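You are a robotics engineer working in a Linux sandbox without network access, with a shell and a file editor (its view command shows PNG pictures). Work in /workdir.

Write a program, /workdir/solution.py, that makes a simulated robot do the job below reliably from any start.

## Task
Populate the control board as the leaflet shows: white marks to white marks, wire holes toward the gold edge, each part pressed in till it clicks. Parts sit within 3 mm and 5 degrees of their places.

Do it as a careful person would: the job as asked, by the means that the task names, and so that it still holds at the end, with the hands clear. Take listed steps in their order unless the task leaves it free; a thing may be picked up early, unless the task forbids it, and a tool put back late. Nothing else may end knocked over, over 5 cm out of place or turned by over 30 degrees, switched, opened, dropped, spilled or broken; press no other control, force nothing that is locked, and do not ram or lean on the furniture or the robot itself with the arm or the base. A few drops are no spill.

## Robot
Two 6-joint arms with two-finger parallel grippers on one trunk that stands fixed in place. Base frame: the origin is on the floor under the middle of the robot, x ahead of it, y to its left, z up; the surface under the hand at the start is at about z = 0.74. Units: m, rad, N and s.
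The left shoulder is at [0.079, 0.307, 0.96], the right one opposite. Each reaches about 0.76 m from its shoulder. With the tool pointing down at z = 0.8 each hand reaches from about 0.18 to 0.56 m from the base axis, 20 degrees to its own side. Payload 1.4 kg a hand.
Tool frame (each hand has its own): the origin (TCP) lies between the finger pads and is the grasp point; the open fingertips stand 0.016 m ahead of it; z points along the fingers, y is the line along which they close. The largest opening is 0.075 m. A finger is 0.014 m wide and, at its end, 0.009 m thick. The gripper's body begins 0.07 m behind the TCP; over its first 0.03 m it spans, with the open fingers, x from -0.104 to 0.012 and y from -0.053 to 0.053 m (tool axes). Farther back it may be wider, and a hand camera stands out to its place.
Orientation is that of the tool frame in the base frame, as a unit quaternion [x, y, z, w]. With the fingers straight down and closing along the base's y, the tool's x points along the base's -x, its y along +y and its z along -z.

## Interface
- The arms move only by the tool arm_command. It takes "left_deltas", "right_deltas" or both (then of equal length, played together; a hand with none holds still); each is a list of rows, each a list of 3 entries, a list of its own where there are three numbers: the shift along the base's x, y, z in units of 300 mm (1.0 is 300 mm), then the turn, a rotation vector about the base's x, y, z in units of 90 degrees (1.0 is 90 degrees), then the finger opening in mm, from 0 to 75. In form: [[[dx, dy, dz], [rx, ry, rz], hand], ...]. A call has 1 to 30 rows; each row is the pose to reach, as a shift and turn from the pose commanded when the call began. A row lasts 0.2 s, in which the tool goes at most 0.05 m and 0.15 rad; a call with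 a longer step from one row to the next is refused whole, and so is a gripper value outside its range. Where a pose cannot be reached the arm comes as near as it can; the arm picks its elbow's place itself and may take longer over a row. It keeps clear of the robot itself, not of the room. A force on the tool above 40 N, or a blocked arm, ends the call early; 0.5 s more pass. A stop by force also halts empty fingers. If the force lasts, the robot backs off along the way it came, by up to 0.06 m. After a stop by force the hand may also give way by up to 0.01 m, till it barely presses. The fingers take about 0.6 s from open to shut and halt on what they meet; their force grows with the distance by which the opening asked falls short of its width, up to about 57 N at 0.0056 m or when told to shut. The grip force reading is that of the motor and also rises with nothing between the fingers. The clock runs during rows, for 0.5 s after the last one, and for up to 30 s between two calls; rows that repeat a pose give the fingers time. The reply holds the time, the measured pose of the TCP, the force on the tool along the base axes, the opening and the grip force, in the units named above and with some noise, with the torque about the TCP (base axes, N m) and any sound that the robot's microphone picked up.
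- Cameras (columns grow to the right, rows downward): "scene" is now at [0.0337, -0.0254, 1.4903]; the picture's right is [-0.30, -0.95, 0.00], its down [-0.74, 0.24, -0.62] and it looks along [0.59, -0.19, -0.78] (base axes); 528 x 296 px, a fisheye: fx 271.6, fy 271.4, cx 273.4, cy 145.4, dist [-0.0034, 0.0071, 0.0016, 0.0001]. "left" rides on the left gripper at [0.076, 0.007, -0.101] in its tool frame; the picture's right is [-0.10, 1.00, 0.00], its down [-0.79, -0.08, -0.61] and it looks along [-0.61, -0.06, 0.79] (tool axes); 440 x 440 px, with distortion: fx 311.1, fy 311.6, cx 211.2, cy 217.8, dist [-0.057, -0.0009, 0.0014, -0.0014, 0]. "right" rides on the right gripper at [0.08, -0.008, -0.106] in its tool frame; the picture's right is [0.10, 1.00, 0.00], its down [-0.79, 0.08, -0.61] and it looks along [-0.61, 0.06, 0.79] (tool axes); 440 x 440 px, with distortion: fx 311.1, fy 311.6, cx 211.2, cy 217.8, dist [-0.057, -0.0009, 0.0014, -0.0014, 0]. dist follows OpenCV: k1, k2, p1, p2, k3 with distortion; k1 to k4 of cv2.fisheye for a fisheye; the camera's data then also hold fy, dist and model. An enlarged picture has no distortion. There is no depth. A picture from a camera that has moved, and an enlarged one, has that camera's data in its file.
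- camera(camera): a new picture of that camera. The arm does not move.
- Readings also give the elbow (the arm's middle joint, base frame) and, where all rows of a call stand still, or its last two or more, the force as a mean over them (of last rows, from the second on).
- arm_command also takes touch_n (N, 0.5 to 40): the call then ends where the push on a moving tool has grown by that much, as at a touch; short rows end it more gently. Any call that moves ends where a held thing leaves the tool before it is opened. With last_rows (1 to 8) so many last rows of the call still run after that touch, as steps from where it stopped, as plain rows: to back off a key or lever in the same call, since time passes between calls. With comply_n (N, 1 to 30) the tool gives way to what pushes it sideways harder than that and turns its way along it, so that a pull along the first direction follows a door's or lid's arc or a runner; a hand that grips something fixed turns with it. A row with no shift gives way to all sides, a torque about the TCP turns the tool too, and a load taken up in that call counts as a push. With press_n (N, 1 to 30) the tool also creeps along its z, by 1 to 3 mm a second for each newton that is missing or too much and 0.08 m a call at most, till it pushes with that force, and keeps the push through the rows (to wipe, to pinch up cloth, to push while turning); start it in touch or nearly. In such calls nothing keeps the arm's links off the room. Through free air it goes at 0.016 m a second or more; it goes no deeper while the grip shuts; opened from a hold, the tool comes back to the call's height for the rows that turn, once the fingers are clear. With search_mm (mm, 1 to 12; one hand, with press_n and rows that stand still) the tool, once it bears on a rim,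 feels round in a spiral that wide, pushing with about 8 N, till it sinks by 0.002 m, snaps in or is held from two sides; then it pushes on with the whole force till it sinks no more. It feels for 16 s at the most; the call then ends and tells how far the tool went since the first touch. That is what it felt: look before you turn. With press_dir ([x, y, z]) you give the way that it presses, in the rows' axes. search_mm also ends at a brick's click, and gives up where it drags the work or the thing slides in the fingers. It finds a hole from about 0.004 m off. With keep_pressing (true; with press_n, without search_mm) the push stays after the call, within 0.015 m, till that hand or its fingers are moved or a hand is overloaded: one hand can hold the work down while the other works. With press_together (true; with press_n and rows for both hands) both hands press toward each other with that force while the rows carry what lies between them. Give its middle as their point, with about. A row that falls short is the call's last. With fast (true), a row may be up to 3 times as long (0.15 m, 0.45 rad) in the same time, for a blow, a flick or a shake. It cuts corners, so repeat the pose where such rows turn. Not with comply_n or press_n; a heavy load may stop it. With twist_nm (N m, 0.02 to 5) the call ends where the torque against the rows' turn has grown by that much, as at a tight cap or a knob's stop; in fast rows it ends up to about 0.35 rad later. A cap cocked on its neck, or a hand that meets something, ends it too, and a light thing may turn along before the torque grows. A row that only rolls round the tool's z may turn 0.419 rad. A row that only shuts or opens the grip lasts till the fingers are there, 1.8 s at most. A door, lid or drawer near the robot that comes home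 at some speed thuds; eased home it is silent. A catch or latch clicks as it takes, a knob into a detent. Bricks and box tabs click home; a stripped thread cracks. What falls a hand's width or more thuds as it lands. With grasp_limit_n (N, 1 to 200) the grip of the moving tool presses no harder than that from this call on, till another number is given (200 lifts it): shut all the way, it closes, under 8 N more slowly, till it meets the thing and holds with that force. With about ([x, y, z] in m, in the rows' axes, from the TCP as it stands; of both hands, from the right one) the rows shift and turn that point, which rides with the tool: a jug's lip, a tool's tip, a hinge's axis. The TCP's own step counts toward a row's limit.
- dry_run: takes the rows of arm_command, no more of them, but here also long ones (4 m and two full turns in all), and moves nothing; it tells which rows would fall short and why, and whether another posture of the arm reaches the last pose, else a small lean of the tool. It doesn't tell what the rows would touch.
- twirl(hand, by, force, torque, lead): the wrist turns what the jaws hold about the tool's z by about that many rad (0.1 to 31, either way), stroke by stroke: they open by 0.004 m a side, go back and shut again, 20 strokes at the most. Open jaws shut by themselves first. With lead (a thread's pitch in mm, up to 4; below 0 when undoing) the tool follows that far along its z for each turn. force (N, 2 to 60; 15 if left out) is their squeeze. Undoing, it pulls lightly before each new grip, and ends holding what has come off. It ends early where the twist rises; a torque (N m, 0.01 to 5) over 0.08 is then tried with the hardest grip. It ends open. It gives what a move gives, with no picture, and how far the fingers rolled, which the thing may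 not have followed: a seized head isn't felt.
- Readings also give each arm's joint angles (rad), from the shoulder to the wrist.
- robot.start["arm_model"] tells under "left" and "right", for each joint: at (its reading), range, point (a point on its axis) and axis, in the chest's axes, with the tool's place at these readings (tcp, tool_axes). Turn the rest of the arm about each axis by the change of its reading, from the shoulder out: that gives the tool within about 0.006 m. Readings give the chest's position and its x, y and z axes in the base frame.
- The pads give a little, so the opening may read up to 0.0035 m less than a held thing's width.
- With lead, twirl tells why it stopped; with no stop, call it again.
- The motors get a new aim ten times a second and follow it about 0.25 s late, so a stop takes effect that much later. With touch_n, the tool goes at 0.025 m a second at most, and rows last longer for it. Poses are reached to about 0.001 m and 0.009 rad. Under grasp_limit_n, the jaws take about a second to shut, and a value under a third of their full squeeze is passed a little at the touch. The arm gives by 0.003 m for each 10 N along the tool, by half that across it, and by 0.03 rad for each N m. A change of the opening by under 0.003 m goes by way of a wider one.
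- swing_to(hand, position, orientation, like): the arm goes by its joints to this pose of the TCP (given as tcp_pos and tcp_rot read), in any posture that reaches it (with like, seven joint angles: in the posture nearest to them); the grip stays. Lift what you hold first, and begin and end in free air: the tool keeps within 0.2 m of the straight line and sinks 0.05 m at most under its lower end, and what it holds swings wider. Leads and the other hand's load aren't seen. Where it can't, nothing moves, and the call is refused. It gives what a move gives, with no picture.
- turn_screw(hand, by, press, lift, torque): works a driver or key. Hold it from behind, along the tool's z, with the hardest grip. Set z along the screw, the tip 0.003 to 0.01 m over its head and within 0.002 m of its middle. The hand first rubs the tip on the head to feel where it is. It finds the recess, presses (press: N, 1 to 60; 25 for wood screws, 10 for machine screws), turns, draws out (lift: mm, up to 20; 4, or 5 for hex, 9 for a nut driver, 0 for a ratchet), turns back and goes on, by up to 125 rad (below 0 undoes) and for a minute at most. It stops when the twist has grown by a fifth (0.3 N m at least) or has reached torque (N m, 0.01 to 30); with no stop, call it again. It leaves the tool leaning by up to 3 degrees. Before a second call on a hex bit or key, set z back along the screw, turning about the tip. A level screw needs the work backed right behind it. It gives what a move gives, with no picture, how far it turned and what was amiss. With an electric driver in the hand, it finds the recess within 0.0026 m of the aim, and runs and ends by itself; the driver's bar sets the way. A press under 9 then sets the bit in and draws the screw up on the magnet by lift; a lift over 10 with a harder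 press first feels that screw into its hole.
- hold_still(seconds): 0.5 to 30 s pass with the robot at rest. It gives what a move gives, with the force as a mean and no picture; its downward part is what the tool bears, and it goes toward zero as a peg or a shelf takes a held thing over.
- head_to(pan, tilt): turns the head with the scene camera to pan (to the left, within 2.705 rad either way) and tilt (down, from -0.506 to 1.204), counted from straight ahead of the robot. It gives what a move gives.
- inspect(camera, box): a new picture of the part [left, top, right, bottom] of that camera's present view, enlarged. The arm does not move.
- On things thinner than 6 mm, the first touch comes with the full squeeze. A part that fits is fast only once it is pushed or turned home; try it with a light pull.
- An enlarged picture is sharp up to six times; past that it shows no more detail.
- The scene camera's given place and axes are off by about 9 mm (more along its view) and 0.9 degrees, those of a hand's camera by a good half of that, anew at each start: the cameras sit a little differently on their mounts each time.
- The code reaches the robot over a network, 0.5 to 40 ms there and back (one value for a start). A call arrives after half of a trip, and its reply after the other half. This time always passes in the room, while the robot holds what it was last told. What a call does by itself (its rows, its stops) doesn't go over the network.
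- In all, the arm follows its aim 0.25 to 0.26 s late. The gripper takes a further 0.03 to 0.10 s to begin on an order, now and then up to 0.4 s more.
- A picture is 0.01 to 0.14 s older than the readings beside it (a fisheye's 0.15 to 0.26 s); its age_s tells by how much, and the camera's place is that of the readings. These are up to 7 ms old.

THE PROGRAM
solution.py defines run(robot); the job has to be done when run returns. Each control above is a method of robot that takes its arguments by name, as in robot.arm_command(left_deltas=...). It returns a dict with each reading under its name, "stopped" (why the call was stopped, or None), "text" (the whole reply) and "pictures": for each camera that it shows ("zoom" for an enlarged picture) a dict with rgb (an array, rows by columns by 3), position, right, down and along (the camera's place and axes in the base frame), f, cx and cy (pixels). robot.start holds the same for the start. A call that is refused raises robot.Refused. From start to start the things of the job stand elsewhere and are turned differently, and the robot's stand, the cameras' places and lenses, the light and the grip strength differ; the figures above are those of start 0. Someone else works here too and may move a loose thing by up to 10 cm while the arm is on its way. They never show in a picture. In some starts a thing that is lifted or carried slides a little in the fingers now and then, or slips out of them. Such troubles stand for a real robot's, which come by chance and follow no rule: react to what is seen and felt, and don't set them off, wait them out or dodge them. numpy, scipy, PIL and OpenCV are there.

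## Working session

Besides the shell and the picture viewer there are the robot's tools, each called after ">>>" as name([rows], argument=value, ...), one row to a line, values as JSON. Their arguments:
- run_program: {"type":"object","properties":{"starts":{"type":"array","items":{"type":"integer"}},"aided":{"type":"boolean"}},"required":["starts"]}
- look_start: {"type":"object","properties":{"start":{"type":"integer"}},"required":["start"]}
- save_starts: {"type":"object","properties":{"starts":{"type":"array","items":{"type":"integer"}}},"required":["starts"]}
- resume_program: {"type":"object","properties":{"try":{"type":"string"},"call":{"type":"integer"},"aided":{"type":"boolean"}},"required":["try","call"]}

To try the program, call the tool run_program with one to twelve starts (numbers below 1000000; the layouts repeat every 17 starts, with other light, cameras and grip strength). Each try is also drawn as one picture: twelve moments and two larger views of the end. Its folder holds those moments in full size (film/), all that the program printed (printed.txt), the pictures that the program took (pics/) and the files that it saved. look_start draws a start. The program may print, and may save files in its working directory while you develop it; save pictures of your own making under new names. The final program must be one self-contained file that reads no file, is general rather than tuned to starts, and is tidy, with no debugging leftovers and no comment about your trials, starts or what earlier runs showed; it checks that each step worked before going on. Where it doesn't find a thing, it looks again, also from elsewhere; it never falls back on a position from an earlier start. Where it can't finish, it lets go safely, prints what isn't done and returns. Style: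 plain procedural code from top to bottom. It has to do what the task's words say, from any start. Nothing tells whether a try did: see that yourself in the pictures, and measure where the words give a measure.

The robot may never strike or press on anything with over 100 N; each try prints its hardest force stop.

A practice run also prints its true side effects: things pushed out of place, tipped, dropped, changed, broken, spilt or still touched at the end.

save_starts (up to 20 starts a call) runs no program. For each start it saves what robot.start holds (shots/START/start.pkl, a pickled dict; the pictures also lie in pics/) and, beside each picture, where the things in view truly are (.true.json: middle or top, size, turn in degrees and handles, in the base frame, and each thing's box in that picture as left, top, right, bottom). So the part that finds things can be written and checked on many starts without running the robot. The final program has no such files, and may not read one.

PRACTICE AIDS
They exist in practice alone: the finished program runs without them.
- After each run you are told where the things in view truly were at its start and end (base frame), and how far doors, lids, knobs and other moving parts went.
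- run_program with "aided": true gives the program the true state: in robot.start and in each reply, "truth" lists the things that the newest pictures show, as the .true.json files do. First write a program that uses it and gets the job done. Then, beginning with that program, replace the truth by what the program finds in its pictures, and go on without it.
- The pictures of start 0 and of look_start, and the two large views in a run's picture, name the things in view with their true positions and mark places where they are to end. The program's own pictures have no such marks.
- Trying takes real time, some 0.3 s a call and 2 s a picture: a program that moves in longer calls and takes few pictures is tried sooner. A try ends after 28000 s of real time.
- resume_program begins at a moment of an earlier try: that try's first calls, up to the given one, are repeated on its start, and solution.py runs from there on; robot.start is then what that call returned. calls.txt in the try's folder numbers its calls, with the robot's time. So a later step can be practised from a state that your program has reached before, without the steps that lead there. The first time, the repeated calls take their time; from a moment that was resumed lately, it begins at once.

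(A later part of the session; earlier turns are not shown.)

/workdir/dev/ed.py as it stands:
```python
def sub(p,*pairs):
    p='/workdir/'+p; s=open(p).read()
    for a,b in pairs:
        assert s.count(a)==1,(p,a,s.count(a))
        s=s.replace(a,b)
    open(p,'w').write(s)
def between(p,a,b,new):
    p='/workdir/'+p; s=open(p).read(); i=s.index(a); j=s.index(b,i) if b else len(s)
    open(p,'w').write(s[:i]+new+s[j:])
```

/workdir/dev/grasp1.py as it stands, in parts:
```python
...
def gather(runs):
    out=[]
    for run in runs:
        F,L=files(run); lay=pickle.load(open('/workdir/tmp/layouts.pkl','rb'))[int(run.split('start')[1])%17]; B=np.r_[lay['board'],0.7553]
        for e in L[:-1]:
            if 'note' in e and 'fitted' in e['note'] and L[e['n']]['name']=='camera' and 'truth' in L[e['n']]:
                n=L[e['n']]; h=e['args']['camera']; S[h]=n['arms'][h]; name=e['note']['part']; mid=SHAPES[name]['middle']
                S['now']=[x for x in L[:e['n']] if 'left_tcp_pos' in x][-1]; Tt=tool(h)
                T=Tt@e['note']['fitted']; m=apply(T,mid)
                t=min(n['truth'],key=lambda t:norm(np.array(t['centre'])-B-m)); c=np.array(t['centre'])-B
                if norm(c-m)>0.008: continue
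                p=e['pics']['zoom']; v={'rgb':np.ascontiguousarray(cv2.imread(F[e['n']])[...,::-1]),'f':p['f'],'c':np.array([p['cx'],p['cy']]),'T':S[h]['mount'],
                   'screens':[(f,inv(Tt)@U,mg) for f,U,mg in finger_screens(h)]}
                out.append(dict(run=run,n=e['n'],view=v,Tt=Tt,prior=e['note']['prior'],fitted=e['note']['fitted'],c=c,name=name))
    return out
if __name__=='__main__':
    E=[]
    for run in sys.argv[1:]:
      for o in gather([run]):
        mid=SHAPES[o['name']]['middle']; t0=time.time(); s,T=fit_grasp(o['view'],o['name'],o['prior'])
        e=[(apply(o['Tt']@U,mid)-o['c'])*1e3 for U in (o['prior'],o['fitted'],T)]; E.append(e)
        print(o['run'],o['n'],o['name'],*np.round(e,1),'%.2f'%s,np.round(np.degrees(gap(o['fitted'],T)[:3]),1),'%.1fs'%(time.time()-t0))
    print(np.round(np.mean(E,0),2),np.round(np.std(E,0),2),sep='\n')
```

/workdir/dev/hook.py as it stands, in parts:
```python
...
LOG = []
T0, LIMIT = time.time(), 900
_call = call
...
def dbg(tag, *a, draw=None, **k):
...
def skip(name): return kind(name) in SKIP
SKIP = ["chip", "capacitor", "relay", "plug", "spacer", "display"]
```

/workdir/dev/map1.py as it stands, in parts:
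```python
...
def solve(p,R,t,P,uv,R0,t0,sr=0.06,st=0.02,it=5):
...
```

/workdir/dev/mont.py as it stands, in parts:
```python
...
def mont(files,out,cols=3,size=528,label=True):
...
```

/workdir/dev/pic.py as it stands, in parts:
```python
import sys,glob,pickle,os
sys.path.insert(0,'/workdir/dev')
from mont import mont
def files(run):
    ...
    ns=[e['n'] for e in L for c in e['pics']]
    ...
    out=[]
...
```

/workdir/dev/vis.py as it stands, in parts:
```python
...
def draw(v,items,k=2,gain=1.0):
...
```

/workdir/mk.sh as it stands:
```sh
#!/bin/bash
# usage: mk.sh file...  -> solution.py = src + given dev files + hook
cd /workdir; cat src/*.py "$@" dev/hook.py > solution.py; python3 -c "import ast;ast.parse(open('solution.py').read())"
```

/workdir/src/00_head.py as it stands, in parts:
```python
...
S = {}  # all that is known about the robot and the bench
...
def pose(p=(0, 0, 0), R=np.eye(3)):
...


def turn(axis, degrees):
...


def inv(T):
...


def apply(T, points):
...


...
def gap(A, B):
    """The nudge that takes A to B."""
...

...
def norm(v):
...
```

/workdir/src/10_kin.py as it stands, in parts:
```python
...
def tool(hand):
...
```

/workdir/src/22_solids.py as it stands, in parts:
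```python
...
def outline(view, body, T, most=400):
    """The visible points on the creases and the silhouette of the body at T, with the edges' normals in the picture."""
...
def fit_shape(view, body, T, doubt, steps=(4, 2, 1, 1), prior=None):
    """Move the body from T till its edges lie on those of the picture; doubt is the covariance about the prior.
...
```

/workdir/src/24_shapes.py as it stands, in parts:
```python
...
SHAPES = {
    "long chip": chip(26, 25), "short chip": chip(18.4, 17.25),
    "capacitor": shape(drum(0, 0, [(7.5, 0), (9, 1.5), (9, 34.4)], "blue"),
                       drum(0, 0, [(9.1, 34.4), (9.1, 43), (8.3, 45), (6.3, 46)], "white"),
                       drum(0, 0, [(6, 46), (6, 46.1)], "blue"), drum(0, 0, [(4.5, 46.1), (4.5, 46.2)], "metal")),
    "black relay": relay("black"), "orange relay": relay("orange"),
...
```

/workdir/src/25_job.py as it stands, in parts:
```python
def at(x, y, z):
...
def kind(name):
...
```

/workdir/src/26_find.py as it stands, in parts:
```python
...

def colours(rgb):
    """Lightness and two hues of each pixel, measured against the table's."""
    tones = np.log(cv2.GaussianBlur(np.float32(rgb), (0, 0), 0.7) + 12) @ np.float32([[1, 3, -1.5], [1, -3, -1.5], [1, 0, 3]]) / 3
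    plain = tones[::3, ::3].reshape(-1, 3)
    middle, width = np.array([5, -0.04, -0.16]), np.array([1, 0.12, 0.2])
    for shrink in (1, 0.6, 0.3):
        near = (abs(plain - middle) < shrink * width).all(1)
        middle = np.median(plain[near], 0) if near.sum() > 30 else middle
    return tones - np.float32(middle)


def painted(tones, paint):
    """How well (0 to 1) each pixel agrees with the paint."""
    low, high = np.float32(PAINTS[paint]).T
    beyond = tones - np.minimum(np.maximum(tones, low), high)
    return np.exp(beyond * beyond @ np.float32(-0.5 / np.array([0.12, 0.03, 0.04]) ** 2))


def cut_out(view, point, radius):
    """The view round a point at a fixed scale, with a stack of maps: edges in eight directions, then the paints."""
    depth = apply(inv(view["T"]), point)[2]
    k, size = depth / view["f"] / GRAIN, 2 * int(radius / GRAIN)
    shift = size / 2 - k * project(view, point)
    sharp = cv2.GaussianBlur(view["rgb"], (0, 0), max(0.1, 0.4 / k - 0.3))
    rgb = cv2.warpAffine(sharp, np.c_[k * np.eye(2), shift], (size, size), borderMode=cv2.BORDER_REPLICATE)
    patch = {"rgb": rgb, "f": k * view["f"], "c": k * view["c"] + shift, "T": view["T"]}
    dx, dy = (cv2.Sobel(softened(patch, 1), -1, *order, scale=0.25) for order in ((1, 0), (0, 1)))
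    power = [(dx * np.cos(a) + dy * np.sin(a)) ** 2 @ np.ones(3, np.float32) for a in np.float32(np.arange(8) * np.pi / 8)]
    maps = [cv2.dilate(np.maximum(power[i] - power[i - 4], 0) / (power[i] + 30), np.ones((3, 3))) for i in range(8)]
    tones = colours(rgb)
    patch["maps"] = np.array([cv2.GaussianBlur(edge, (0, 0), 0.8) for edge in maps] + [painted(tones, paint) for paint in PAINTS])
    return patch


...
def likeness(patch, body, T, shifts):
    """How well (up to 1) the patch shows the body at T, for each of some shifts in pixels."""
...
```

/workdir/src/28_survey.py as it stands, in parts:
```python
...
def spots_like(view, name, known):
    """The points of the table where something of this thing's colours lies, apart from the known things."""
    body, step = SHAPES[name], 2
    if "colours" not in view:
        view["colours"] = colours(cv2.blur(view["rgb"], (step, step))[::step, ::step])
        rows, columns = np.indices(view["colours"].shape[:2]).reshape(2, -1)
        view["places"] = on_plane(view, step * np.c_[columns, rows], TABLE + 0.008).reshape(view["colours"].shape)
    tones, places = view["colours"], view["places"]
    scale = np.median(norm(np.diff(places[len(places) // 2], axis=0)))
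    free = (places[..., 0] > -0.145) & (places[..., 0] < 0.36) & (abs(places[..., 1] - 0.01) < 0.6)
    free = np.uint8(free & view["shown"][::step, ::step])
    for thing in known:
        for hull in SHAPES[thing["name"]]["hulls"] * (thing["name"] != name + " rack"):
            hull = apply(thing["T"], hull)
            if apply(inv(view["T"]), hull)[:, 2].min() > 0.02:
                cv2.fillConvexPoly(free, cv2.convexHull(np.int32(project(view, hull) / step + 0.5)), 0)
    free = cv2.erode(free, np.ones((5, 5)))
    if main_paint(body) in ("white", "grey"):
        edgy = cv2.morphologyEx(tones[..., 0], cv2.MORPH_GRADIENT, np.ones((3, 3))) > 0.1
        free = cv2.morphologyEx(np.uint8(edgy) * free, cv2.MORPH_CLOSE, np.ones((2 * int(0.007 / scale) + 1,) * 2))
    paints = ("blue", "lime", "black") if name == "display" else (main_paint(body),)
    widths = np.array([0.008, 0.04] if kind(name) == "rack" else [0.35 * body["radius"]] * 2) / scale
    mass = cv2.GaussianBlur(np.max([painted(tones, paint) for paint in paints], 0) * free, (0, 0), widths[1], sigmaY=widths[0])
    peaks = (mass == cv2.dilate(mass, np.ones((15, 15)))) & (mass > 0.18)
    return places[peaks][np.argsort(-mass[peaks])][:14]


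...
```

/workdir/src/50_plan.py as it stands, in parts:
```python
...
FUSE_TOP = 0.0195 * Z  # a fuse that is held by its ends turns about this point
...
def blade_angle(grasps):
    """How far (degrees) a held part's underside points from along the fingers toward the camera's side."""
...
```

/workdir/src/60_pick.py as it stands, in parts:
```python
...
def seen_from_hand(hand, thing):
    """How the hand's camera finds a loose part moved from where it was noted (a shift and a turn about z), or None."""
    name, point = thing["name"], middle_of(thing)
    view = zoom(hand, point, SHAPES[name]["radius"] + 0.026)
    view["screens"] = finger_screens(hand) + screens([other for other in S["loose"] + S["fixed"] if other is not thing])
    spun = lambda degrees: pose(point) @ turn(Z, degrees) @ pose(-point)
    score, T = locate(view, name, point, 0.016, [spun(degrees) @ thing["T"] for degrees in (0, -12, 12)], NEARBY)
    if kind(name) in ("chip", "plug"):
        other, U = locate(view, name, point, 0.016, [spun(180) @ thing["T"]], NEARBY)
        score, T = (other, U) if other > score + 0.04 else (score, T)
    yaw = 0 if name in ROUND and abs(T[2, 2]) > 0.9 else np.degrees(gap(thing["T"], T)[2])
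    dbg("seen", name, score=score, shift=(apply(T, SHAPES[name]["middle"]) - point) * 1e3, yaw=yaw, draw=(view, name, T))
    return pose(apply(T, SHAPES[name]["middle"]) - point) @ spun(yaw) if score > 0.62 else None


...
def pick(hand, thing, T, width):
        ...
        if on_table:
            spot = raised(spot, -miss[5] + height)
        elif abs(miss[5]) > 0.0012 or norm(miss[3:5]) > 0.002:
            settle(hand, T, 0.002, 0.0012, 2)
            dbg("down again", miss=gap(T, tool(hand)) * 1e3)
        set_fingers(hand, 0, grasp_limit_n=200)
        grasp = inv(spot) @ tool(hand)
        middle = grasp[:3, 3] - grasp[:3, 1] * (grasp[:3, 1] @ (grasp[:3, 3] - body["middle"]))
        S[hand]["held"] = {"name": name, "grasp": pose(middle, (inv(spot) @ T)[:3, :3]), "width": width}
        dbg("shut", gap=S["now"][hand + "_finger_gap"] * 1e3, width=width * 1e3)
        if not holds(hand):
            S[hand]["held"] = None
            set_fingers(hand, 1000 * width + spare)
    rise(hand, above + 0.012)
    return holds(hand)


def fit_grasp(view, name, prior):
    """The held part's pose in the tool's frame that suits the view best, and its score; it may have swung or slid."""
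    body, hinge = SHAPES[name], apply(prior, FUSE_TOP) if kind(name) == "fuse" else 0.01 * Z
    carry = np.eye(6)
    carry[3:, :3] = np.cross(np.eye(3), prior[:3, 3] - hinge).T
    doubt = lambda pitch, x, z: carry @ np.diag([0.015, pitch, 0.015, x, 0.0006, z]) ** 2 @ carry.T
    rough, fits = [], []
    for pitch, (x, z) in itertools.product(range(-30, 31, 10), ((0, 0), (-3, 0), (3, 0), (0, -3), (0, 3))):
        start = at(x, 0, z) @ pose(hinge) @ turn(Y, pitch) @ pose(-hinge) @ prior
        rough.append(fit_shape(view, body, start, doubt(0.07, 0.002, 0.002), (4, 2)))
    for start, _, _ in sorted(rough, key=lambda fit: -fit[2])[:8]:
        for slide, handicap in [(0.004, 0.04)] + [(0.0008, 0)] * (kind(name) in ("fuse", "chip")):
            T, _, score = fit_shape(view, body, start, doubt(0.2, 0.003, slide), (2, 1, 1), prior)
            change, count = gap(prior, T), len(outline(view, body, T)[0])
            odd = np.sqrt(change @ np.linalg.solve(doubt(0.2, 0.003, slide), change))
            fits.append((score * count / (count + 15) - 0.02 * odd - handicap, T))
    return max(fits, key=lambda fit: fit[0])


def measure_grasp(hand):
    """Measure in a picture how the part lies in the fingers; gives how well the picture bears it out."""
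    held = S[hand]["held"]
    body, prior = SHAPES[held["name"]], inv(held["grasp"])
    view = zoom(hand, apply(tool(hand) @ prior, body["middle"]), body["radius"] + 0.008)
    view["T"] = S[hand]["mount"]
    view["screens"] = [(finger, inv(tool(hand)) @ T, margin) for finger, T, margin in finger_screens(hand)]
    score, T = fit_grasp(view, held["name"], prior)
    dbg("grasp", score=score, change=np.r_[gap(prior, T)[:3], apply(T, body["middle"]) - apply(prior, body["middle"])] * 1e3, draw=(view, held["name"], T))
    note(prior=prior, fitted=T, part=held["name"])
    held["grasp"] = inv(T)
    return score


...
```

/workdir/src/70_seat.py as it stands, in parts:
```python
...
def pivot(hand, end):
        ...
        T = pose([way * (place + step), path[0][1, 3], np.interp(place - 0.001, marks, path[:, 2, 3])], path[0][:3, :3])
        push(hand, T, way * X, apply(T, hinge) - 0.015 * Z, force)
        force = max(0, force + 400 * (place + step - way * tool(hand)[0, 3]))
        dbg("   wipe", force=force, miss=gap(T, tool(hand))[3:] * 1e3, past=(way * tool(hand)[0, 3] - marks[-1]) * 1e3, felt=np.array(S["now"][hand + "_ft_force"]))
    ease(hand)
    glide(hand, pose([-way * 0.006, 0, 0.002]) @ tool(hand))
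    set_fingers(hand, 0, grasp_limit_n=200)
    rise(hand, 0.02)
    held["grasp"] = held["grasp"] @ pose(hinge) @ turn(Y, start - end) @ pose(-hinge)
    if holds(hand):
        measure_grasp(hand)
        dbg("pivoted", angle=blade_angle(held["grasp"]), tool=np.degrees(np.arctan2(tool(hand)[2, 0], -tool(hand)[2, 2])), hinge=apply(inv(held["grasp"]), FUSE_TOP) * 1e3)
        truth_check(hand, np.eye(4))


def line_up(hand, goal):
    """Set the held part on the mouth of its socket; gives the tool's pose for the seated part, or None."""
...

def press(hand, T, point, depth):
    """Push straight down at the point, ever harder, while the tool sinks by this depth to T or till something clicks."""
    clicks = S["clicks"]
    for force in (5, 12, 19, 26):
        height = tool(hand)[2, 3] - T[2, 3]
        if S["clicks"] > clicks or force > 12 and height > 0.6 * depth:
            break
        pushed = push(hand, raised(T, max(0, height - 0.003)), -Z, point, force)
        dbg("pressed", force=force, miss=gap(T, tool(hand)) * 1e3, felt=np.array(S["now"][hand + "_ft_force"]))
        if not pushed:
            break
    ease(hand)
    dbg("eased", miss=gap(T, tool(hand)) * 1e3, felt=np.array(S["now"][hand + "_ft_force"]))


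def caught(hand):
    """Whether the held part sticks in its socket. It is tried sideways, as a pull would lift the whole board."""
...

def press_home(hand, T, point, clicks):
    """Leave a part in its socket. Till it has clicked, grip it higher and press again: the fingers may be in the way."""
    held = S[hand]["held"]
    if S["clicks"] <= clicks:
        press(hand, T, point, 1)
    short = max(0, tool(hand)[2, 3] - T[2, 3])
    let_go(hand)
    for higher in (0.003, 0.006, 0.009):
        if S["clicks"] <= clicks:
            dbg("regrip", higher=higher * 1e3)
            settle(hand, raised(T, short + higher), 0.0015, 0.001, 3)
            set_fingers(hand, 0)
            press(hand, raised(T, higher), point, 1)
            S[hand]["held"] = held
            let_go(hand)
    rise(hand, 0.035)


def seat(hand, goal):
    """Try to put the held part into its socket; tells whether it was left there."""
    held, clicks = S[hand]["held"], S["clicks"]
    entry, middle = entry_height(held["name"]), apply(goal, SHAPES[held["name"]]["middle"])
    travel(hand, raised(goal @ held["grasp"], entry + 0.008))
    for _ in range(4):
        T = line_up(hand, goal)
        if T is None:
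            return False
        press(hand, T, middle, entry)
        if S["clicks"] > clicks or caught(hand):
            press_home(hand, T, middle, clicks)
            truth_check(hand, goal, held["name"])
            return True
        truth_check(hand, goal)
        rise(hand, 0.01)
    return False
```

View /workdir/tmp/a.png

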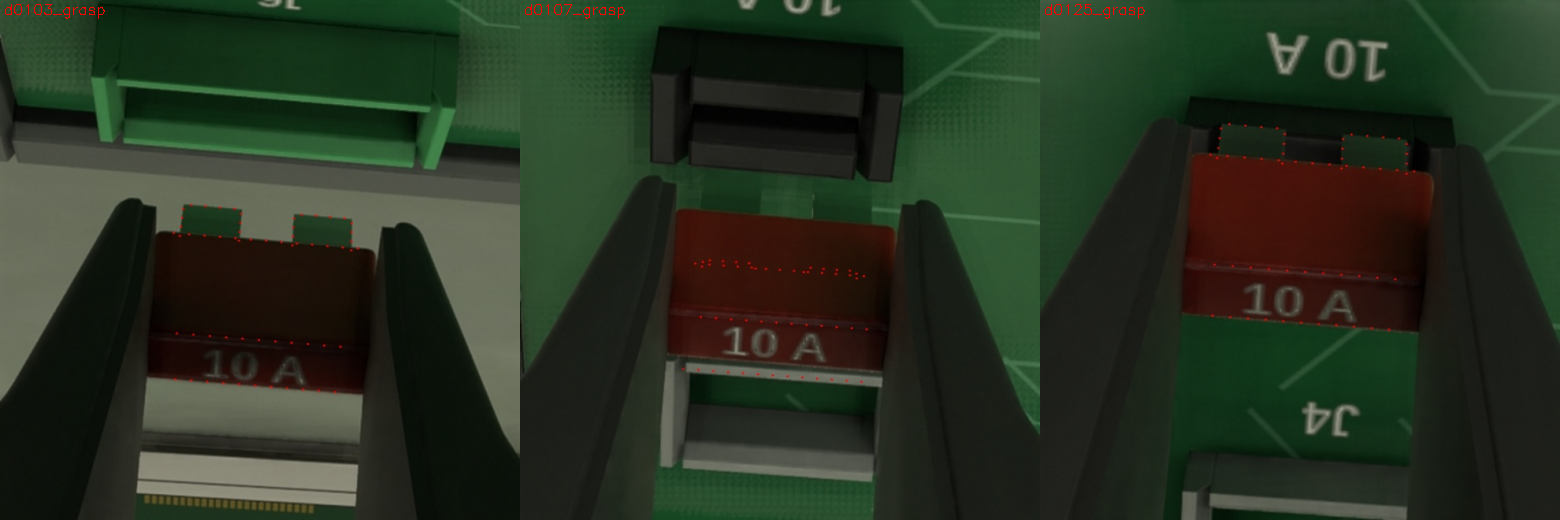

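```bash
cd /workdir && cat > /tmp/e4.py <<'EOF'
exec(open('/workdir/dev/ed.py').read())
between('src/26_find.py','def colours','def painted','''def tones_of(rgb):
    """Lightness and two hues of each pixel."""
    return np.log(cv2.GaussianBlur(np.float32(rgb), (0, 0), 0.7) + 12) @ np.float32([[1, 3, -1.5], [1, -3, -1.5], [1, 0, 3]]) / 3


def table_tones(rgb):
    """The table's tones, in a picture that shows much of it."""
    plain = tones_of(rgb)[::3, ::3].reshape(-1, 3)
    middle, width = np.array([5, -0.04, -0.16]), np.array([1, 0.12, 0.2])
    for shrink in (1, 0.6, 0.3):
        near = (abs(plain - middle) < shrink * width).all(1)
        middle = np.median(plain[near], 0) if near.sum() > 30 else middle
    return np.float32(middle)


''')
sub('src/26_find.py',('    tones = colours(rgb)\n','    tones = tones_of(rgb) - (view["table"] if "table" in view else table_tones(rgb))\n'),
 ('"T": view["T"]}\n    dx','"T": view["T"]}\n    dx'))
sub('src/28_survey.py',('''        view["colours"] = colours(cv2.blur(view["rgb"], (step, step))[::step, ::step])
''','''        small = cv2.blur(view["rgb"], (step, step))[::step, ::step]
        view["colours"] = tones_of(small) - table_tones(small)
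'''))
sub('src/60_pick.py',('''    spun = lambda''','''    S[hand]["table"] = table_tones(view["rgb"])
    spun = lambda'''),
('''    rough, fits = [], []
''','''    rough, fits, patch = [], [], cut_out(view, apply(prior, body["middle"]), body["radius"] + 0.02)
    patch["screens"] = view["screens"]
'''),
('''            change, count = gap(prior, T), len(outline(view, body, T)[0])
            odd = np.sqrt(change @ np.linalg.solve(doubt(0.2, 0.003, slide), change))
            fits.append((score * count / (count + 15) - 0.02 * odd - handicap, T))
''','''            change, count = gap(prior, T), len(outline(view, body, T)[0])
            score = 0.7 * score * count / (count + 15) + 0.5 * likeness(patch, body, T, np.zeros((1, 2), int))[0]
            fits.append((score - 0.007 * change @ np.linalg.solve(doubt(0.2, 0.003, slide), change) - handicap, T))
'''),('''    view["T"] = S[hand]["mount"]
''','''    view["T"], view["table"] = S[hand]["mount"], S[hand]["table"]
'''),('[(0.004, 0.04)] + [(0.0008, 0)]','[(0.004, 0.03)] + [(0.001, 0)]'))
sub('dev/grasp1.py',('''                out.append(dict(''','''                k=[int(l.split()[0]) for l in open('/workdir/runs/%s/dbg.txt'%run) if l.split()[1]=='seen' and int(l.split()[0])<e['n']][-1]
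                v['table']=table_tones(cv2.imread(F[k])[...,::-1])
                out.append(dict('''),('if norm(c-m)>0.008: continue','if norm(c-m)>0.016 or e["n"]>600: continue'),
 ('''        print(o['run'],''','''        if norm(e[2]-e[1])>1.5 or norm(e[2])>3.2 or s<0.6: print(o['run'],'''),
 ("print(np.round(np.mean(E,0),2),np.round(np.std(E,0),2),sep='\\n')","print(len(E),*np.round(np.mean(E,0),2),'sd',*np.round(np.std(E,0),2))"))
EOF
python3 /tmp/e4.py; grep -n "colours(" src/*.py; OMP_NUM_THREADS=1 timeout 550 python3 dev/grasp1.py 026_start4 026_start10 026_start11 026_start12 | cut -c1-150 > tmp/o1.txt & OMP_NUM_THREADS=1 timeout 550 python3 dev/grasp1.py 021_start0 021_start3 021_start11 | cut -c1-150; wait; cat tmp/o1.txt
```

```text
021_start0 71 long chip [ 0.4 -0.4 -3.6] [ 0.1 -1.2  0.1] [-0.   1.  -0.8] 0.85 [-0.1 -0.2  0.1] 1.3s
021_start0 99 short chip [0.1 1.5 0.2] [0.4 1.1 2. ] [ 0.3 -0.1  0.7] 0.92 [0.  0.  0.2] 1.0s
021_start3 250 black relay [ 0.8 -0.6 -0.2] [-0.2 -0.7  0.5] [ 2.9 -0.8 -2.9] 0.81 [ 0.  16.3 -0. ] 0.8s
021_start3 384 black relay [ 0.7 -0.8 -1.2] [ 0.3 -1.8 -0.3] [ 0.5 -0.1  1. ] 0.67 [ 0.5 -4.4 -0.5] 0.8s
021_start11 98 short chip [ 0.1 -0.7  1.6] [0.1 0.2 2.4] [ 0.  -0.5  1. ] 0.95 [0.2 0.1 0.1] 1.0s
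021_start11 279 capacitor [ 0.1 11.6 -5.4] [-0.1 12.8 -3.5] [-0.1 12.8 -3.5] 0.78 [-0.1 -0.  -0.1] 1.2s
021_start11 336 capacitor [ 0.6 14.9 -4.2] [ 0.7 12.4 -3.7] [ 0.8 12.4 -3.7] 0.80 [ 0.2 -0.1  0. ] 1.2s
54 [ 0.6   0.73 -0.81] [ 0.56  0.47 -0.26] [ 0.64  0.48 -0.45] sd [0.84 2.93 1.3 ] [0.68 2.51 1.12] [0.72 2.5  1.02]
026_start10 85 red fuse [-0.3  0.9  0.7] [-0.4  0.6  0.2] [-0.   1.  -1.9] 0.91 [ -0.4 -18.9   0.4] 0.8s
026_start10 198 purple fuse [ 1.1 -0.2  2. ] [1.5 0.  0.9] [ 1.1  0.5 -0.7] 0.92 [ -0.1 -15.9   0.1] 0.7s
026_start11 107 red fuse [0.2 0.1 0.6] [11.3 -0.1 -6.7] [-0.   0.1  0.8] 0.78 [-0.  18.5  0.3] 0.8s
026_start11 125 red fuse [  7.5  -0.8 -10.1] [-1.2 -0.7  1.3] [ 2.7 -0.6 -9.5] 0.71 [-0.3  1.5  0. ] 0.8s
42 [ 0.65 -0.47  0.24] [ 0.37 -0.65  0.33] [ 0.12 -0.61  0.14] sd [1.45 1.05 2.25] [1.97 0.82 1.48] [1.09 0.88 1.83]
```

```bash
cd /workdir && cat > dev/grasp2.py <<'EOF'
exec(open('/workdir/dev/grasp1.py').read().split("\nif __name__")[0])
ims=[]
for a in sys.argv[1:]:
    run,n=a.split(':'); o=[o for o in gather([run]) if o['n']==int(n)][0]; b=SHAPES[o['name']]; v=o['view']
    s,T=fit_grasp(v,o['name'],o['prior']); patch=cut_out(v,apply(o['prior'],b['middle']),b['radius']+0.02); patch['screens']=v['screens']
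    for tag,U in (('prior',o['prior']),('old',o['fitted']),('new',T)):
        e=fit_shape(v,b,U,np.eye(6)*1e-12,(1,))[2]
        print(a,tag,'phi %.0f edges %.2f n %d like %.2f'%(blade_angle(inv(U)),e,len(outline(v,b,U)[0]),likeness(patch,b,U,np.zeros((1,2),int))[0]))
    ims.append(draw(v,[(b,o['fitted']),(b,o['fitted']),(b,T)],2,1.4))
mont(ims,'/workdir/tmp/a.png',len(ims),520)
EOF
OMP_NUM_THREADS=1 python3 dev/grasp2.py 021_start3:250 026_start10:85 026_start10:198
```

```text
021_start3:250 prior phi 40 edges 0.42 n 119 like 0.64
021_start3:250 old phi 41 edges 0.86 n 126 like 0.57
021_start3:250 new phi 58 edges 0.72 n 186 like 0.80
026_start10:85 prior phi 75 edges 0.65 n 80 like 0.94
026_start10:85 old phi 80 edges 0.77 n 82 like 0.95
026_start10:85 new phi 61 edges 0.75 n 70 like 0.97
026_start10:198 prior phi 75 edges 0.48 n 80 like 0.95
026_start10:198 old phi 75 edges 0.76 n 80 like 0.96
026_start10:198 new phi 59 edges 0.77 n 67 like 0.97
```

View /workdir/tmp/a.png

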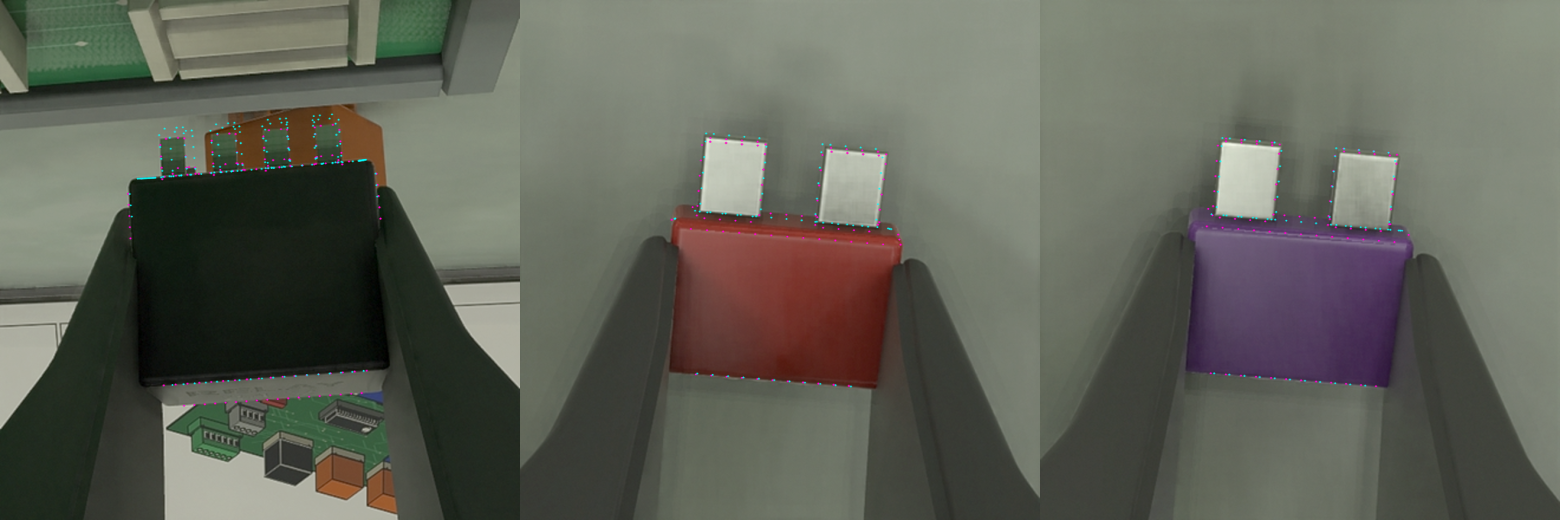

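```bash
cd /workdir && cat > /tmp/e5.py <<'EOF'
exec(open('/workdir/dev/ed.py').read())
between('src/60_pick.py','def fit_grasp','def measure_grasp','''def fit_grasp(view, name, prior, swing):
    """The held part's pose in the tool's frame that suits the view best, and its score.

    It is thought to lie at the prior, turned by swing (rad) or so, unless the view tells clearly that it has slid.
    """
    body, is_fuse = SHAPES[name], kind(name) == "fuse"
    hinge, carry = apply(prior, FUSE_TOP) if is_fuse else 0.01 * Z, np.eye(6)
    carry[3:, :3] = np.cross(np.eye(3), prior[:3, 3] - hinge).T
    doubt = lambda pitch, x, z: carry @ np.diag([0.015, pitch, 0.015, x, 0.0006, z]) ** 2 @ carry.T
    rough, fits, patch = [], [], cut_out(view, apply(prior, body["middle"]), body["radius"] + 0.02)
    patch["screens"] = view["screens"]
    for pitch, (x, z) in itertools.product(range(-30, 31, 10), ((0, 0), (-3, 0), (3, 0), (0, -3), (0, 3))):
        start = at(x, 0, z) @ pose(hinge) @ turn(Y, pitch) @ pose(-hinge) @ prior
        rough.append(fit_shape(view, body, start, doubt(0.07, 0.002, 0.002), (4, 2)))
    starts = [prior] + [fit[0] for fit in sorted(rough, key=lambda fit: -fit[2])[:8]]
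    firm = doubt(swing, 0.003, 0.0012 if kind(name) in ("fuse", "chip") else 0.003)
    for start, (cover, handicap) in itertools.product(starts, ((firm, 0), (doubt(0.2, 0.004, 0.004), 0.04))):
        T, _, score = fit_shape(view, body, start, cover, (3, 2, 1, 1), prior)
        change, count = gap(prior, T), len(outline(view, body, T)[0])
        score *= count / (count + 15)
        if is_fuse:
            score = 0.6 * score + 0.4 * likeness(patch, body, T, np.zeros((1, 2), int))[0]
        fits.append((score - 0.007 * change @ np.linalg.solve(cover, change) - handicap, T))
    return max(fits, key=lambda fit: fit[0])


''')
sub('src/60_pick.py',('def measure_grasp(hand):','def measure_grasp(hand, swing=0.06):'),('fit_grasp(view, held["name"], prior)','fit_grasp(view, held["name"], prior, swing)'))
sub('src/70_seat.py',('''        measure_grasp(hand)
        dbg("pivoted"''','''        measure_grasp(hand, 0.2)
        dbg("pivoted"'''))
sub('dev/grasp1.py',("fit_grasp(o['view'],o['name'],o['prior'])","fit_grasp(o['view'],o['name'],o['prior'],o['swing'])"),("c=c,name=name)","c=c,name=name,swing=0.2 if '%d pivoted'%e['n'] in open('/workdir/runs/%s/dbg.txt'%run).read() else 0.06)"))
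sub('dev/grasp2.py',("fit_grasp(v,o['name'],o['prior'])","fit_grasp(v,o['name'],o['prior'],o['swing'])"))
EOF
python3 /tmp/e5.py; OMP_NUM_THREADS=1 timeout 550 python3 dev/grasp1.py 026_start4 026_start10 026_start11 026_start12 | cut -c1-150 > tmp/o1.txt & OMP_NUM_THREADS=1 timeout 550 python3 dev/grasp1.py 021_start0 021_start3 021_start11 | cut -c1-150; wait; cat tmp/o1.txt
```

```text
021_start0 71 long chip [ 0.4 -0.4 -3.6] [ 0.1 -1.2  0.1] [ 0.   0.9 -0.7] 0.73 [-0.2 -0.2  0.1] 1.5s
021_start0 99 short chip [0.1 1.5 0.2] [0.4 1.1 2. ] [ 0.3 -0.   0.7] 0.78 [0.  0.  0.1] 1.1s
021_start3 70 long chip [ 0.8 -0.3  0.3] [0.3 0.3 1.3] [ 0.3 -0.6  0. ] 0.77 [-0.1 -0.2 -0.1] 1.1s
021_start3 384 black relay [ 0.7 -0.8 -1.2] [ 0.3 -1.8 -0.3] [ 0.3 -1.8 -0.3] 0.59 [ 0.1 -0.  -0. ] 0.9s
021_start11 98 short chip [ 0.1 -0.7  1.6] [0.1 0.2 2.4] [ 0.  -0.5  0.9] 0.81 [0.2 0.  0.1] 0.7s
021_start11 193 capacitor [-0.1  0.4 -0.2] [ 0.  -1.6  0.5] [ 0.  -1.6  0.5] 0.58 [0. 0. 0.] 1.2s
021_start11 212 capacitor [ 0.2 -1.   1.4] [ 0.2 -0.2  1.4] [ 0.1 -0.6  1.3] 0.59 [-0.   0.7 -0. ] 1.4s
021_start11 229 capacitor [0.6 0.3 1.1] [0.6 0.9 1.2] [0.6 0.7 1.1] 0.58 [0.  0.4 0. ] 1.4s
021_start11 279 capacitor [ 0.1 11.6 -5.4] [-0.1 12.8 -3.5] [-0.1 12.8 -3.5] 0.68 [-0.1 -0.  -0.1] 1.4s
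021_start11 336 capacitor [ 0.6 14.9 -4.2] [ 0.7 12.4 -3.7] [ 0.8 12.4 -3.7] 0.74 [ 0.2 -0.1  0. ] 1.1s
54 [ 0.6   0.73 -0.81] [ 0.56  0.47 -0.26] [ 0.59  0.46 -0.41] sd [0.84 2.93 1.3 ] [0.68 2.51 1.12] [0.66 2.52 0.95]
026_start10 143 yellow fuse [ 0.8 -0.8  2. ] [ 0.7 -1.1  2.1] [ 1.  -1.6 -0.3] 0.76 [ 0.2 -8.2 -0.3] 0.8s
026_start11 107 red fuse [0.2 0.1 0.6] [11.3 -0.1 -6.7] [ 2.1  0.  -1. ] 0.66 [ 0.  15.8  0.2] 0.9s
026_start11 125 red fuse [  7.5  -0.8 -10.1] [-1.2 -0.7  1.3] [-1.3 -0.7  1.5] 0.55 [ 0.  -0.1  0. ] 0.7s
026_start12 143 yellow fuse [1.1 1.6 2.9] [ 1.9 -0.8  2.2] [ 2.3 -1.   2.6] 0.78 [-0.3 -9.5 -0.2] 0.8s
42 [ 0.65 -0.47  0.24] [ 0.37 -0.65  0.33] [ 0.06 -0.65  0.42] sd [1.45 1.05 2.25] [1.97 0.82 1.48] [1.08 0.84 1.  ]
```

```bash
cd /workdir && cat > /tmp/e6.py <<'EOF'
exec(open('/workdir/dev/ed.py').read())
sub('src/60_pick.py',('def fit_grasp(view, name, prior, swing):','def fit_grasp(view, name, prior, spreads):'),
('It is thought to lie at the prior, turned by swing (rad) or so, unless the view tells clearly that it has slid.',
 'It is thought to lie within spreads (pitch, x, z) of the prior, unless the view tells clearly that it has slid.'),
('''    firm = doubt(swing, 0.003, 0.0012 if kind(name) in ("fuse", "chip") else 0.003)
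''',''),('((firm, 0), (doubt(0.2, 0.004, 0.004), 0.04))','((doubt(*spreads), 0), (doubt(0.2, 0.004, 0.004), 0.05))'),
('def measure_grasp(hand, swing=0.06):','def measure_grasp(hand):'),('prior, swing)','prior, held["spreads"])'),
('''    held["grasp"] = inv(T)
''','''    held.update(grasp=inv(T), spreads=(0.03, 0.0008, 0.0008))
'''),
('''"width": width}
''','''"width": width,
                           "spreads": (0.06, 0.003, 0.0012 if on_table else 0.003)}
'''))
sub('src/70_seat.py',('''        measure_grasp(hand, 0.2)
''','''        measure_grasp(hand)
'''),('''    held["grasp"] = held["grasp"] @ pose(hinge) @ turn(Y, start - end) @ pose(-hinge)
''','''    held.update(grasp=held["grasp"] @ pose(hinge) @ turn(Y, start - end) @ pose(0.001 * Z - hinge), spreads=(0.2, 0.0015, 0.0015))
'''))
sub('dev/grasp1.py',("swing=0.2 if '%d pivoted'%e['n'] in open('/workdir/runs/%s/dbg.txt'%run).read() else 0.06","swing=(0.2,.0015,.0015) if '%d pivoted'%e['n'] in open('/workdir/runs/%s/dbg.txt'%run).read() else (0.03,.0008,.0008) if out and np.allclose(out[-1]['fitted'],e['note']['prior']) else (.06,.003,.0012 if 'fuse' in name or 'chip' in name else .003)"))
EOF
python3 /tmp/e6.py; OMP_NUM_THREADS=1 timeout 550 python3 dev/grasp1.py 026_start4 026_start10 026_start11 026_start12 | cut -c1-150
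```

```text
026_start10 143 yellow fuse [ 0.8 -0.8  2. ] [ 0.7 -1.1  2.1] [ 1.  -1.6 -0.3] 0.76 [ 0.2 -8.2 -0.3] 0.7s
026_start11 107 red fuse [0.2 0.1 0.6] [11.3 -0.1 -6.7] [0.1 0.1 0.7] 0.66 [-0.  18.6  0.3] 0.8s
026_start11 125 red fuse [  7.5  -0.8 -10.1] [-1.2 -0.7  1.3] [-1.3 -0.7  1.5] 0.54 [ 0.  -0.1  0. ] 0.7s
026_start12 143 yellow fuse [1.1 1.6 2.9] [ 1.9 -0.8  2.2] [ 2.3 -1.   2.6] 0.78 [-0.3 -9.5 -0.2] 0.6s
42 [ 0.65 -0.47  0.24] [ 0.37 -0.65  0.33] [ 0.05 -0.65  0.42] sd [1.45 1.05 2.25] [1.97 0.82 1.48] [0.99 0.85 0.96]
```

```bash
cd /workdir && cat > /tmp/e7.py <<'EOF'
exec(open('/workdir/dev/ed.py').read())
sub('src/70_seat.py',('''def press(hand, T, point, depth):
    """Push straight down at the point, ever harder, while the tool sinks by this depth to T or till something clicks."""
    clicks = S["clicks"]
    for force in (5, 12, 19, 26):
        height = tool(hand)[2, 3] - T[2, 3]
        if S["clicks"] > clicks or force''','''def clicked():
    return S["clicks"] > 0


def press(hand, T, point, depth):
    """Push straight down at the point, ever harder, while the tool sinks by this depth to T or till something clicks."""
    for force in (5, 12, 19, 26):
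        height = tool(hand)[2, 3] - T[2, 3]
        if clicked() or force'''),
('def press_home(hand, T, point, clicks):','def press_home(hand, T, point):'),
('''    if S["clicks"] <= clicks:
        press(hand, T, point, 1)''','''    if not clicked():
        press(hand, T, point, 1)'''),
('''        if S["clicks"] <= clicks:
            dbg("regrip"''','''        if not clicked():
            dbg("regrip"'''),
('''    held, clicks = S[hand]["held"], S["clicks"]
''','''    held, S["clicks"] = S[hand]["held"], 0
'''),
('''    for _ in range(4):
        T = line_up(hand, goal)
''','''    for x, y in ((0, 0), (0, 0), (1.5, 0), (-1.5, 0), (0, 1.5), (0, -1.5)):
        T = line_up(hand, at(x, y, 0) @ goal)
'''),
('''        if S["clicks"] > clicks or caught(hand):
            press_home(hand, T, middle, clicks)
''','''        if clicked() or caught(hand):
            press_home(hand, T, middle)
            dbg("left", clicked=clicked())
'''))
sub('dev/hook.py',('LIMIT = time.time(), 900','LIMIT = time.time(), 2200'),('SKIP = ["chip", "capacitor", "relay", "plug", "spacer", "display"]','SKIP = []'))
EOF
python3 /tmp/e7.py; ./mk.sh
```

```text
(no output)
```

>>> run_program(starts=[0,3,7,11], aided=true)

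```text
start 0: the program ran to its end; ended at 1072 s after 767 calls; force stops 0; side effects: none; picture: runs/027_start0/film.png
truly, at the start (base frame, m): long chip middle [0.458, 0.138, 0.745], turned -133.0 degrees; short chip middle [0.516, 0.279, 0.745], turned 51.0 degrees; round blue capacitor middle [0.43, -0.26, 0.767], turned -144.0 degrees; round blue capacitor middle [0.43, -0.31, 0.767], turned -144.0 degrees; round blue capacitor middle [0.43, -0.36, 0.767], turned -144.0 degrees; black plug-in relay middle [0.598, 0.236, 0.755], turned 19.0 degrees; orange plug-in relay middle [0.397, 0.422, 0.755], turned -130.0 degrees; orange plug-in relay middle [0.551, 0.113, 0.755], turned -134.0 degrees; black plug-in relay middle [0.273, 0.051, 0.755], turned -54.0 degrees; red plug-in fuse middle [0.354, -0.254, 0.743], turned -169.0 degrees; yellow plug-in fuse middle [0.279, -0.006, 0.743], turned -101.0 degrees; purple plug-in fuse middle [0.277, -0.253, 0.743], turned -62.0 degrees; green terminal plug middle [0.371, -0.435, 0.751], turned -12.0 degrees; grey terminal plug middle [0.556, -0.238, 0.751], turned -143.0 degrees; white spacer middle [0.35, -0.214, 0.754], turned -135.0 degrees; display module middle [0.421, 0.218, 0.745], turned 164.0 degrees
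truly, at the end (base frame, m): short chip middle [0.39, -0.053, 0.763], turned -90.0 degrees; round blue capacitor middle [0.338, -0.007, 0.767], turned -90.0 degrees; round blue capacitor middle [0.338, -0.071, 0.766], turned -90.0 degrees; round blue capacitor middle [0.338, 0.057, 0.767], turned -90.0 degrees; black plug-in relay middle [0.448, 0.07, 0.772], turned -90.0 degrees; orange plug-in relay middle [0.448, 0.024, 0.772], turned 90.0 degrees; orange plug-in relay middle [0.448, -0.023, 0.772], turned -90.0 degrees; black plug-in relay middle [0.447, -0.068, 0.772], turned 90.0 degrees; red plug-in fuse middle [0.378, -0.13, 0.767], turned 90.0 degrees; yellow plug-in fuse middle [0.351, -0.129, 0.767], turned 90.0 degrees; green terminal plug middle [0.456, -0.126, 0.768], turned -90.0 degrees; grey terminal plug middle [0.416, -0.126, 0.768], turned -90.0 degrees; white spacer middle [0.39, -0.004, 0.77], turned -178.0 degrees; white spacer middle [0.39, 0.08, 0.77], turned -61.0 degrees; display module middle [0.39, 0.038, 0.783], turned 90.0 degrees

start 3: the program ran to its end; ended at 792 s after 627 calls; force stops 0; side effects: none; picture: runs/027_start3/film.png
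truly, at the start (base frame, m): long chip middle [0.348, 0.223, 0.745], turned -39.0 degrees; short chip middle [0.349, 0.393, 0.745], turned 177.0 degrees; round blue capacitor middle [0.48, -0.21, 0.767], turned -144.0 degrees; round blue capacitor middle [0.48, -0.26, 0.767], turned -144.0 degrees; round blue capacitor middle [0.48, -0.31, 0.767], turned -144.0 degrees; black plug-in relay middle [0.662, 0.138, 0.755], turned 72.0 degrees; orange plug-in relay middle [0.52, 0.28, 0.755], turned 111.0 degrees; orange plug-in relay middle [0.583, 0.123, 0.755], turned 120.0 degrees; black plug-in relay middle [0.602, -0.048, 0.755], turned 1.0 degrees; red plug-in fuse middle [0.411, -0.413, 0.743], turned -173.0 degrees; yellow plug-in fuse middle [0.427, -0.175, 0.743], turned -98.0 degrees; purple plug-in fuse middle [0.349, -0.429, 0.743], turned -151.0 degrees; green terminal plug middle [0.64, -0.22, 0.751], turned 95.0 degrees; white spacer middle [0.65, -0.153, 0.754], turned -93.0 degrees; white spacer middle [0.519, -0.165, 0.754], turned -106.0 degrees; display module middle [0.559, 0.433, 0.745], turned -55.0 degrees
truly, at the end (base frame, m): long chip middle [0.44, 0.088, 0.762], turned -90.0 degrees; short chip middle [0.44, -0.002, 0.763], turned -90.0 degrees; round blue capacitor middle [0.388, 0.044, 0.767], turned -90.0 degrees; round blue capacitor middle [0.388, -0.02, 0.768], turned -90.0 degrees; round blue capacitor middle [0.388, 0.108, 0.767], turned -90.0 degrees; black plug-in relay middle [0.497, 0.12, 0.773], turned 90.0 degrees; orange plug-in relay middle [0.498, 0.074, 0.772], turned 90.0 degrees; orange plug-in relay middle [0.498, 0.028, 0.772], turned 90.0 degrees; black plug-in relay middle [0.498, -0.018, 0.772], turned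 -90.0 degrees; yellow plug-in fuse middle [0.401, -0.079, 0.767], turned 90.0 degrees; purple plug-in fuse middle [0.417, -0.4, 0.743], turned 150.0 degrees; green terminal plug middle [0.64, -0.22, 0.751], turned 95.0 degrees; grey terminal plug middle [0.432, -0.346, 0.751], turned -43.0 degrees; white spacer middle [0.65, -0.153, 0.754], turned -93.0 degrees; white spacer middle [0.519, -0.165, 0.754], turned -106.0 degrees; display module middle [0.559, 0.433, 0.745], turned -55.0 degrees
Not done: purple fuse

start 7: the program ran to its end; ended at 707 s after 505 calls; force stops 0; side effects: none; picture: runs/027_start7/film.png
truly, at the start (base frame, m): long chip middle [0.458, 0.326, 0.745], turned -180.0 degrees; short chip middle [0.536, 0.28, 0.745], turned 95.0 degrees; round blue capacitor middle [0.48, -0.26, 0.767], turned -144.0 degrees; round blue capacitor middle [0.48, -0.31, 0.767], turned -144.0 degrees; round blue capacitor middle [0.48, -0.36, 0.767], turned -144.0 degrees; orange plug-in relay middle [0.323, 0.016, 0.755], turned -62.0 degrees; orange plug-in relay middle [0.634, -0.124, 0.755], turned 95.0 degrees; black plug-in relay middle [0.392, 0.227, 0.755], turned -178.0 degrees; yellow plug-in fuse middle [0.429, -0.23, 0.743], turned 110.0 degrees; purple plug-in fuse middle [0.574, -0.1, 0.743], turned 107.0 degrees; green terminal plug middle [0.576, -0.337, 0.751], turned -158.0 degrees; display module middle [0.601, 0.038, 0.745], turned -68.0 degrees; control board middle [0.44, -0.03, 0.763], turned -90.0 degrees
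truly, at the end (base frame, m): long chip middle [0.44, 0.038, 0.763], turned -90.0 degrees; short chip middle [0.44, -0.052, 0.761], turned -90.0 degrees; round blue capacitor middle [0.388, -0.006, 0.767], turned -90.0 degrees; round blue capacitor middle [0.388, -0.07, 0.767], turned -90.0 degrees; round blue capacitor middle [0.388, 0.058, 0.767], turned -90.0 degrees; black plug-in relay middle [0.497, -0.068, 0.772], turned 90.0 degrees; orange plug-in relay middle [0.498, 0.024, 0.772], turned 90.0 degrees; orange plug-in relay middle [0.497, -0.022, 0.773], turned 89.0 degrees; black plug-in relay middle [0.498, 0.071, 0.772], turned 89.0 degrees; red plug-in fuse middle [0.486, -0.127, 0.758], turned 90.0 degrees; purple plug-in fuse middle [0.574, -0.1, 0.743], turned 107.0 degrees; green terminal plug middle [0.576, -0.337, 0.751], turned -158.0 degrees; grey terminal plug middle [0.594, -0.151, 0.751], turned -14.0 degrees; white spacer middle [0.625, -0.311, 0.754], turned -178.0 degrees; white spacer middle [0.588, -0.189, 0.754], turned 123.0 degrees; display module middle [0.601, 0.038, 0.745], turned -68.0 degrees
Not done: red fuse

start 11: the program ran to its end; ended at 753 s after 539 calls; force stops 0; side effects: none; picture: runs/027_start11/film.png
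truly, at the start (base frame, m): long chip middle [0.268, 0.201, 0.745], turned 104.0 degrees; short chip middle [0.28, 0.27, 0.745], turned -79.0 degrees; round blue capacitor middle [0.38, -0.21, 0.767], turned -144.0 degrees; round blue capacitor middle [0.38, -0.26, 0.767], turned -144.0 degrees; round blue capacitor middle [0.38, -0.31, 0.767], turned -144.0 degrees; black plug-in relay middle [0.344, 0.378, 0.755], turned -21.0 degrees; orange plug-in relay middle [0.317, 0.432, 0.755], turned -5.0 degrees; orange plug-in relay middle [0.574, 0.266, 0.755], turned -5.0 degrees; black plug-in relay middle [0.338, 0.3, 0.755], turned 179.0 degrees; red plug-in fuse middle [0.437, -0.364, 0.743], turned -27.0 degrees; yellow plug-in fuse middle [0.484, -0.01, 0.743], turned -8.0 degrees; purple plug-in fuse middle [0.537, -0.075, 0.743], turned 175.0 degrees; green terminal plug middle [0.228, -0.171, 0.751], turned -165.0 degrees; grey terminal plug middle [0.53, -0.241, 0.751], turned -9.0 degrees; white spacer middle [0.547, 0.076, 0.754], turned -113.0 degrees; white spacer middle [0.383, 0.216, 0.754], turned -28.0 degrees
truly, at the end (base frame, m): long chip middle [0.34, 0.087, 0.762], turned -90.0 degrees; short chip middle [0.34, -0.002, 0.761], turned -90.0 degrees; round blue capacitor middle [0.288, 0.043, 0.766], turned -90.0 degrees; round blue capacitor middle [0.288, -0.021, 0.767], turned -90.0 degrees; round blue capacitor middle [0.288, 0.107, 0.766], turned -90.0 degrees; black plug-in relay middle [0.398, -0.018, 0.772], turned -90.0 degrees; orange plug-in relay middle [0.398, 0.074, 0.772], turned -90.0 degrees; orange plug-in relay middle [0.398, 0.028, 0.772], turned -90.0 degrees; black plug-in relay middle [0.398, 0.12, 0.772], turned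 90.0 degrees; red plug-in fuse middle [0.328, -0.08, 0.767], turned 90.0 degrees; yellow plug-in fuse middle [0.301, -0.08, 0.767], turned 93.0 degrees; purple plug-in fuse middle [0.498, -0.085, 0.743], turned -151.0 degrees; green terminal plug middle [0.228, -0.171, 0.751], turned -165.0 degrees; grey terminal plug middle [0.53, -0.241, 0.751], turned -9.0 degrees; white spacer middle [0.547, 0.076, 0.754], turned -113.0 degrees; display module middle [0.512, 0.279, 0.745], turned 91.0 degrees
Not done: purple fuse
```

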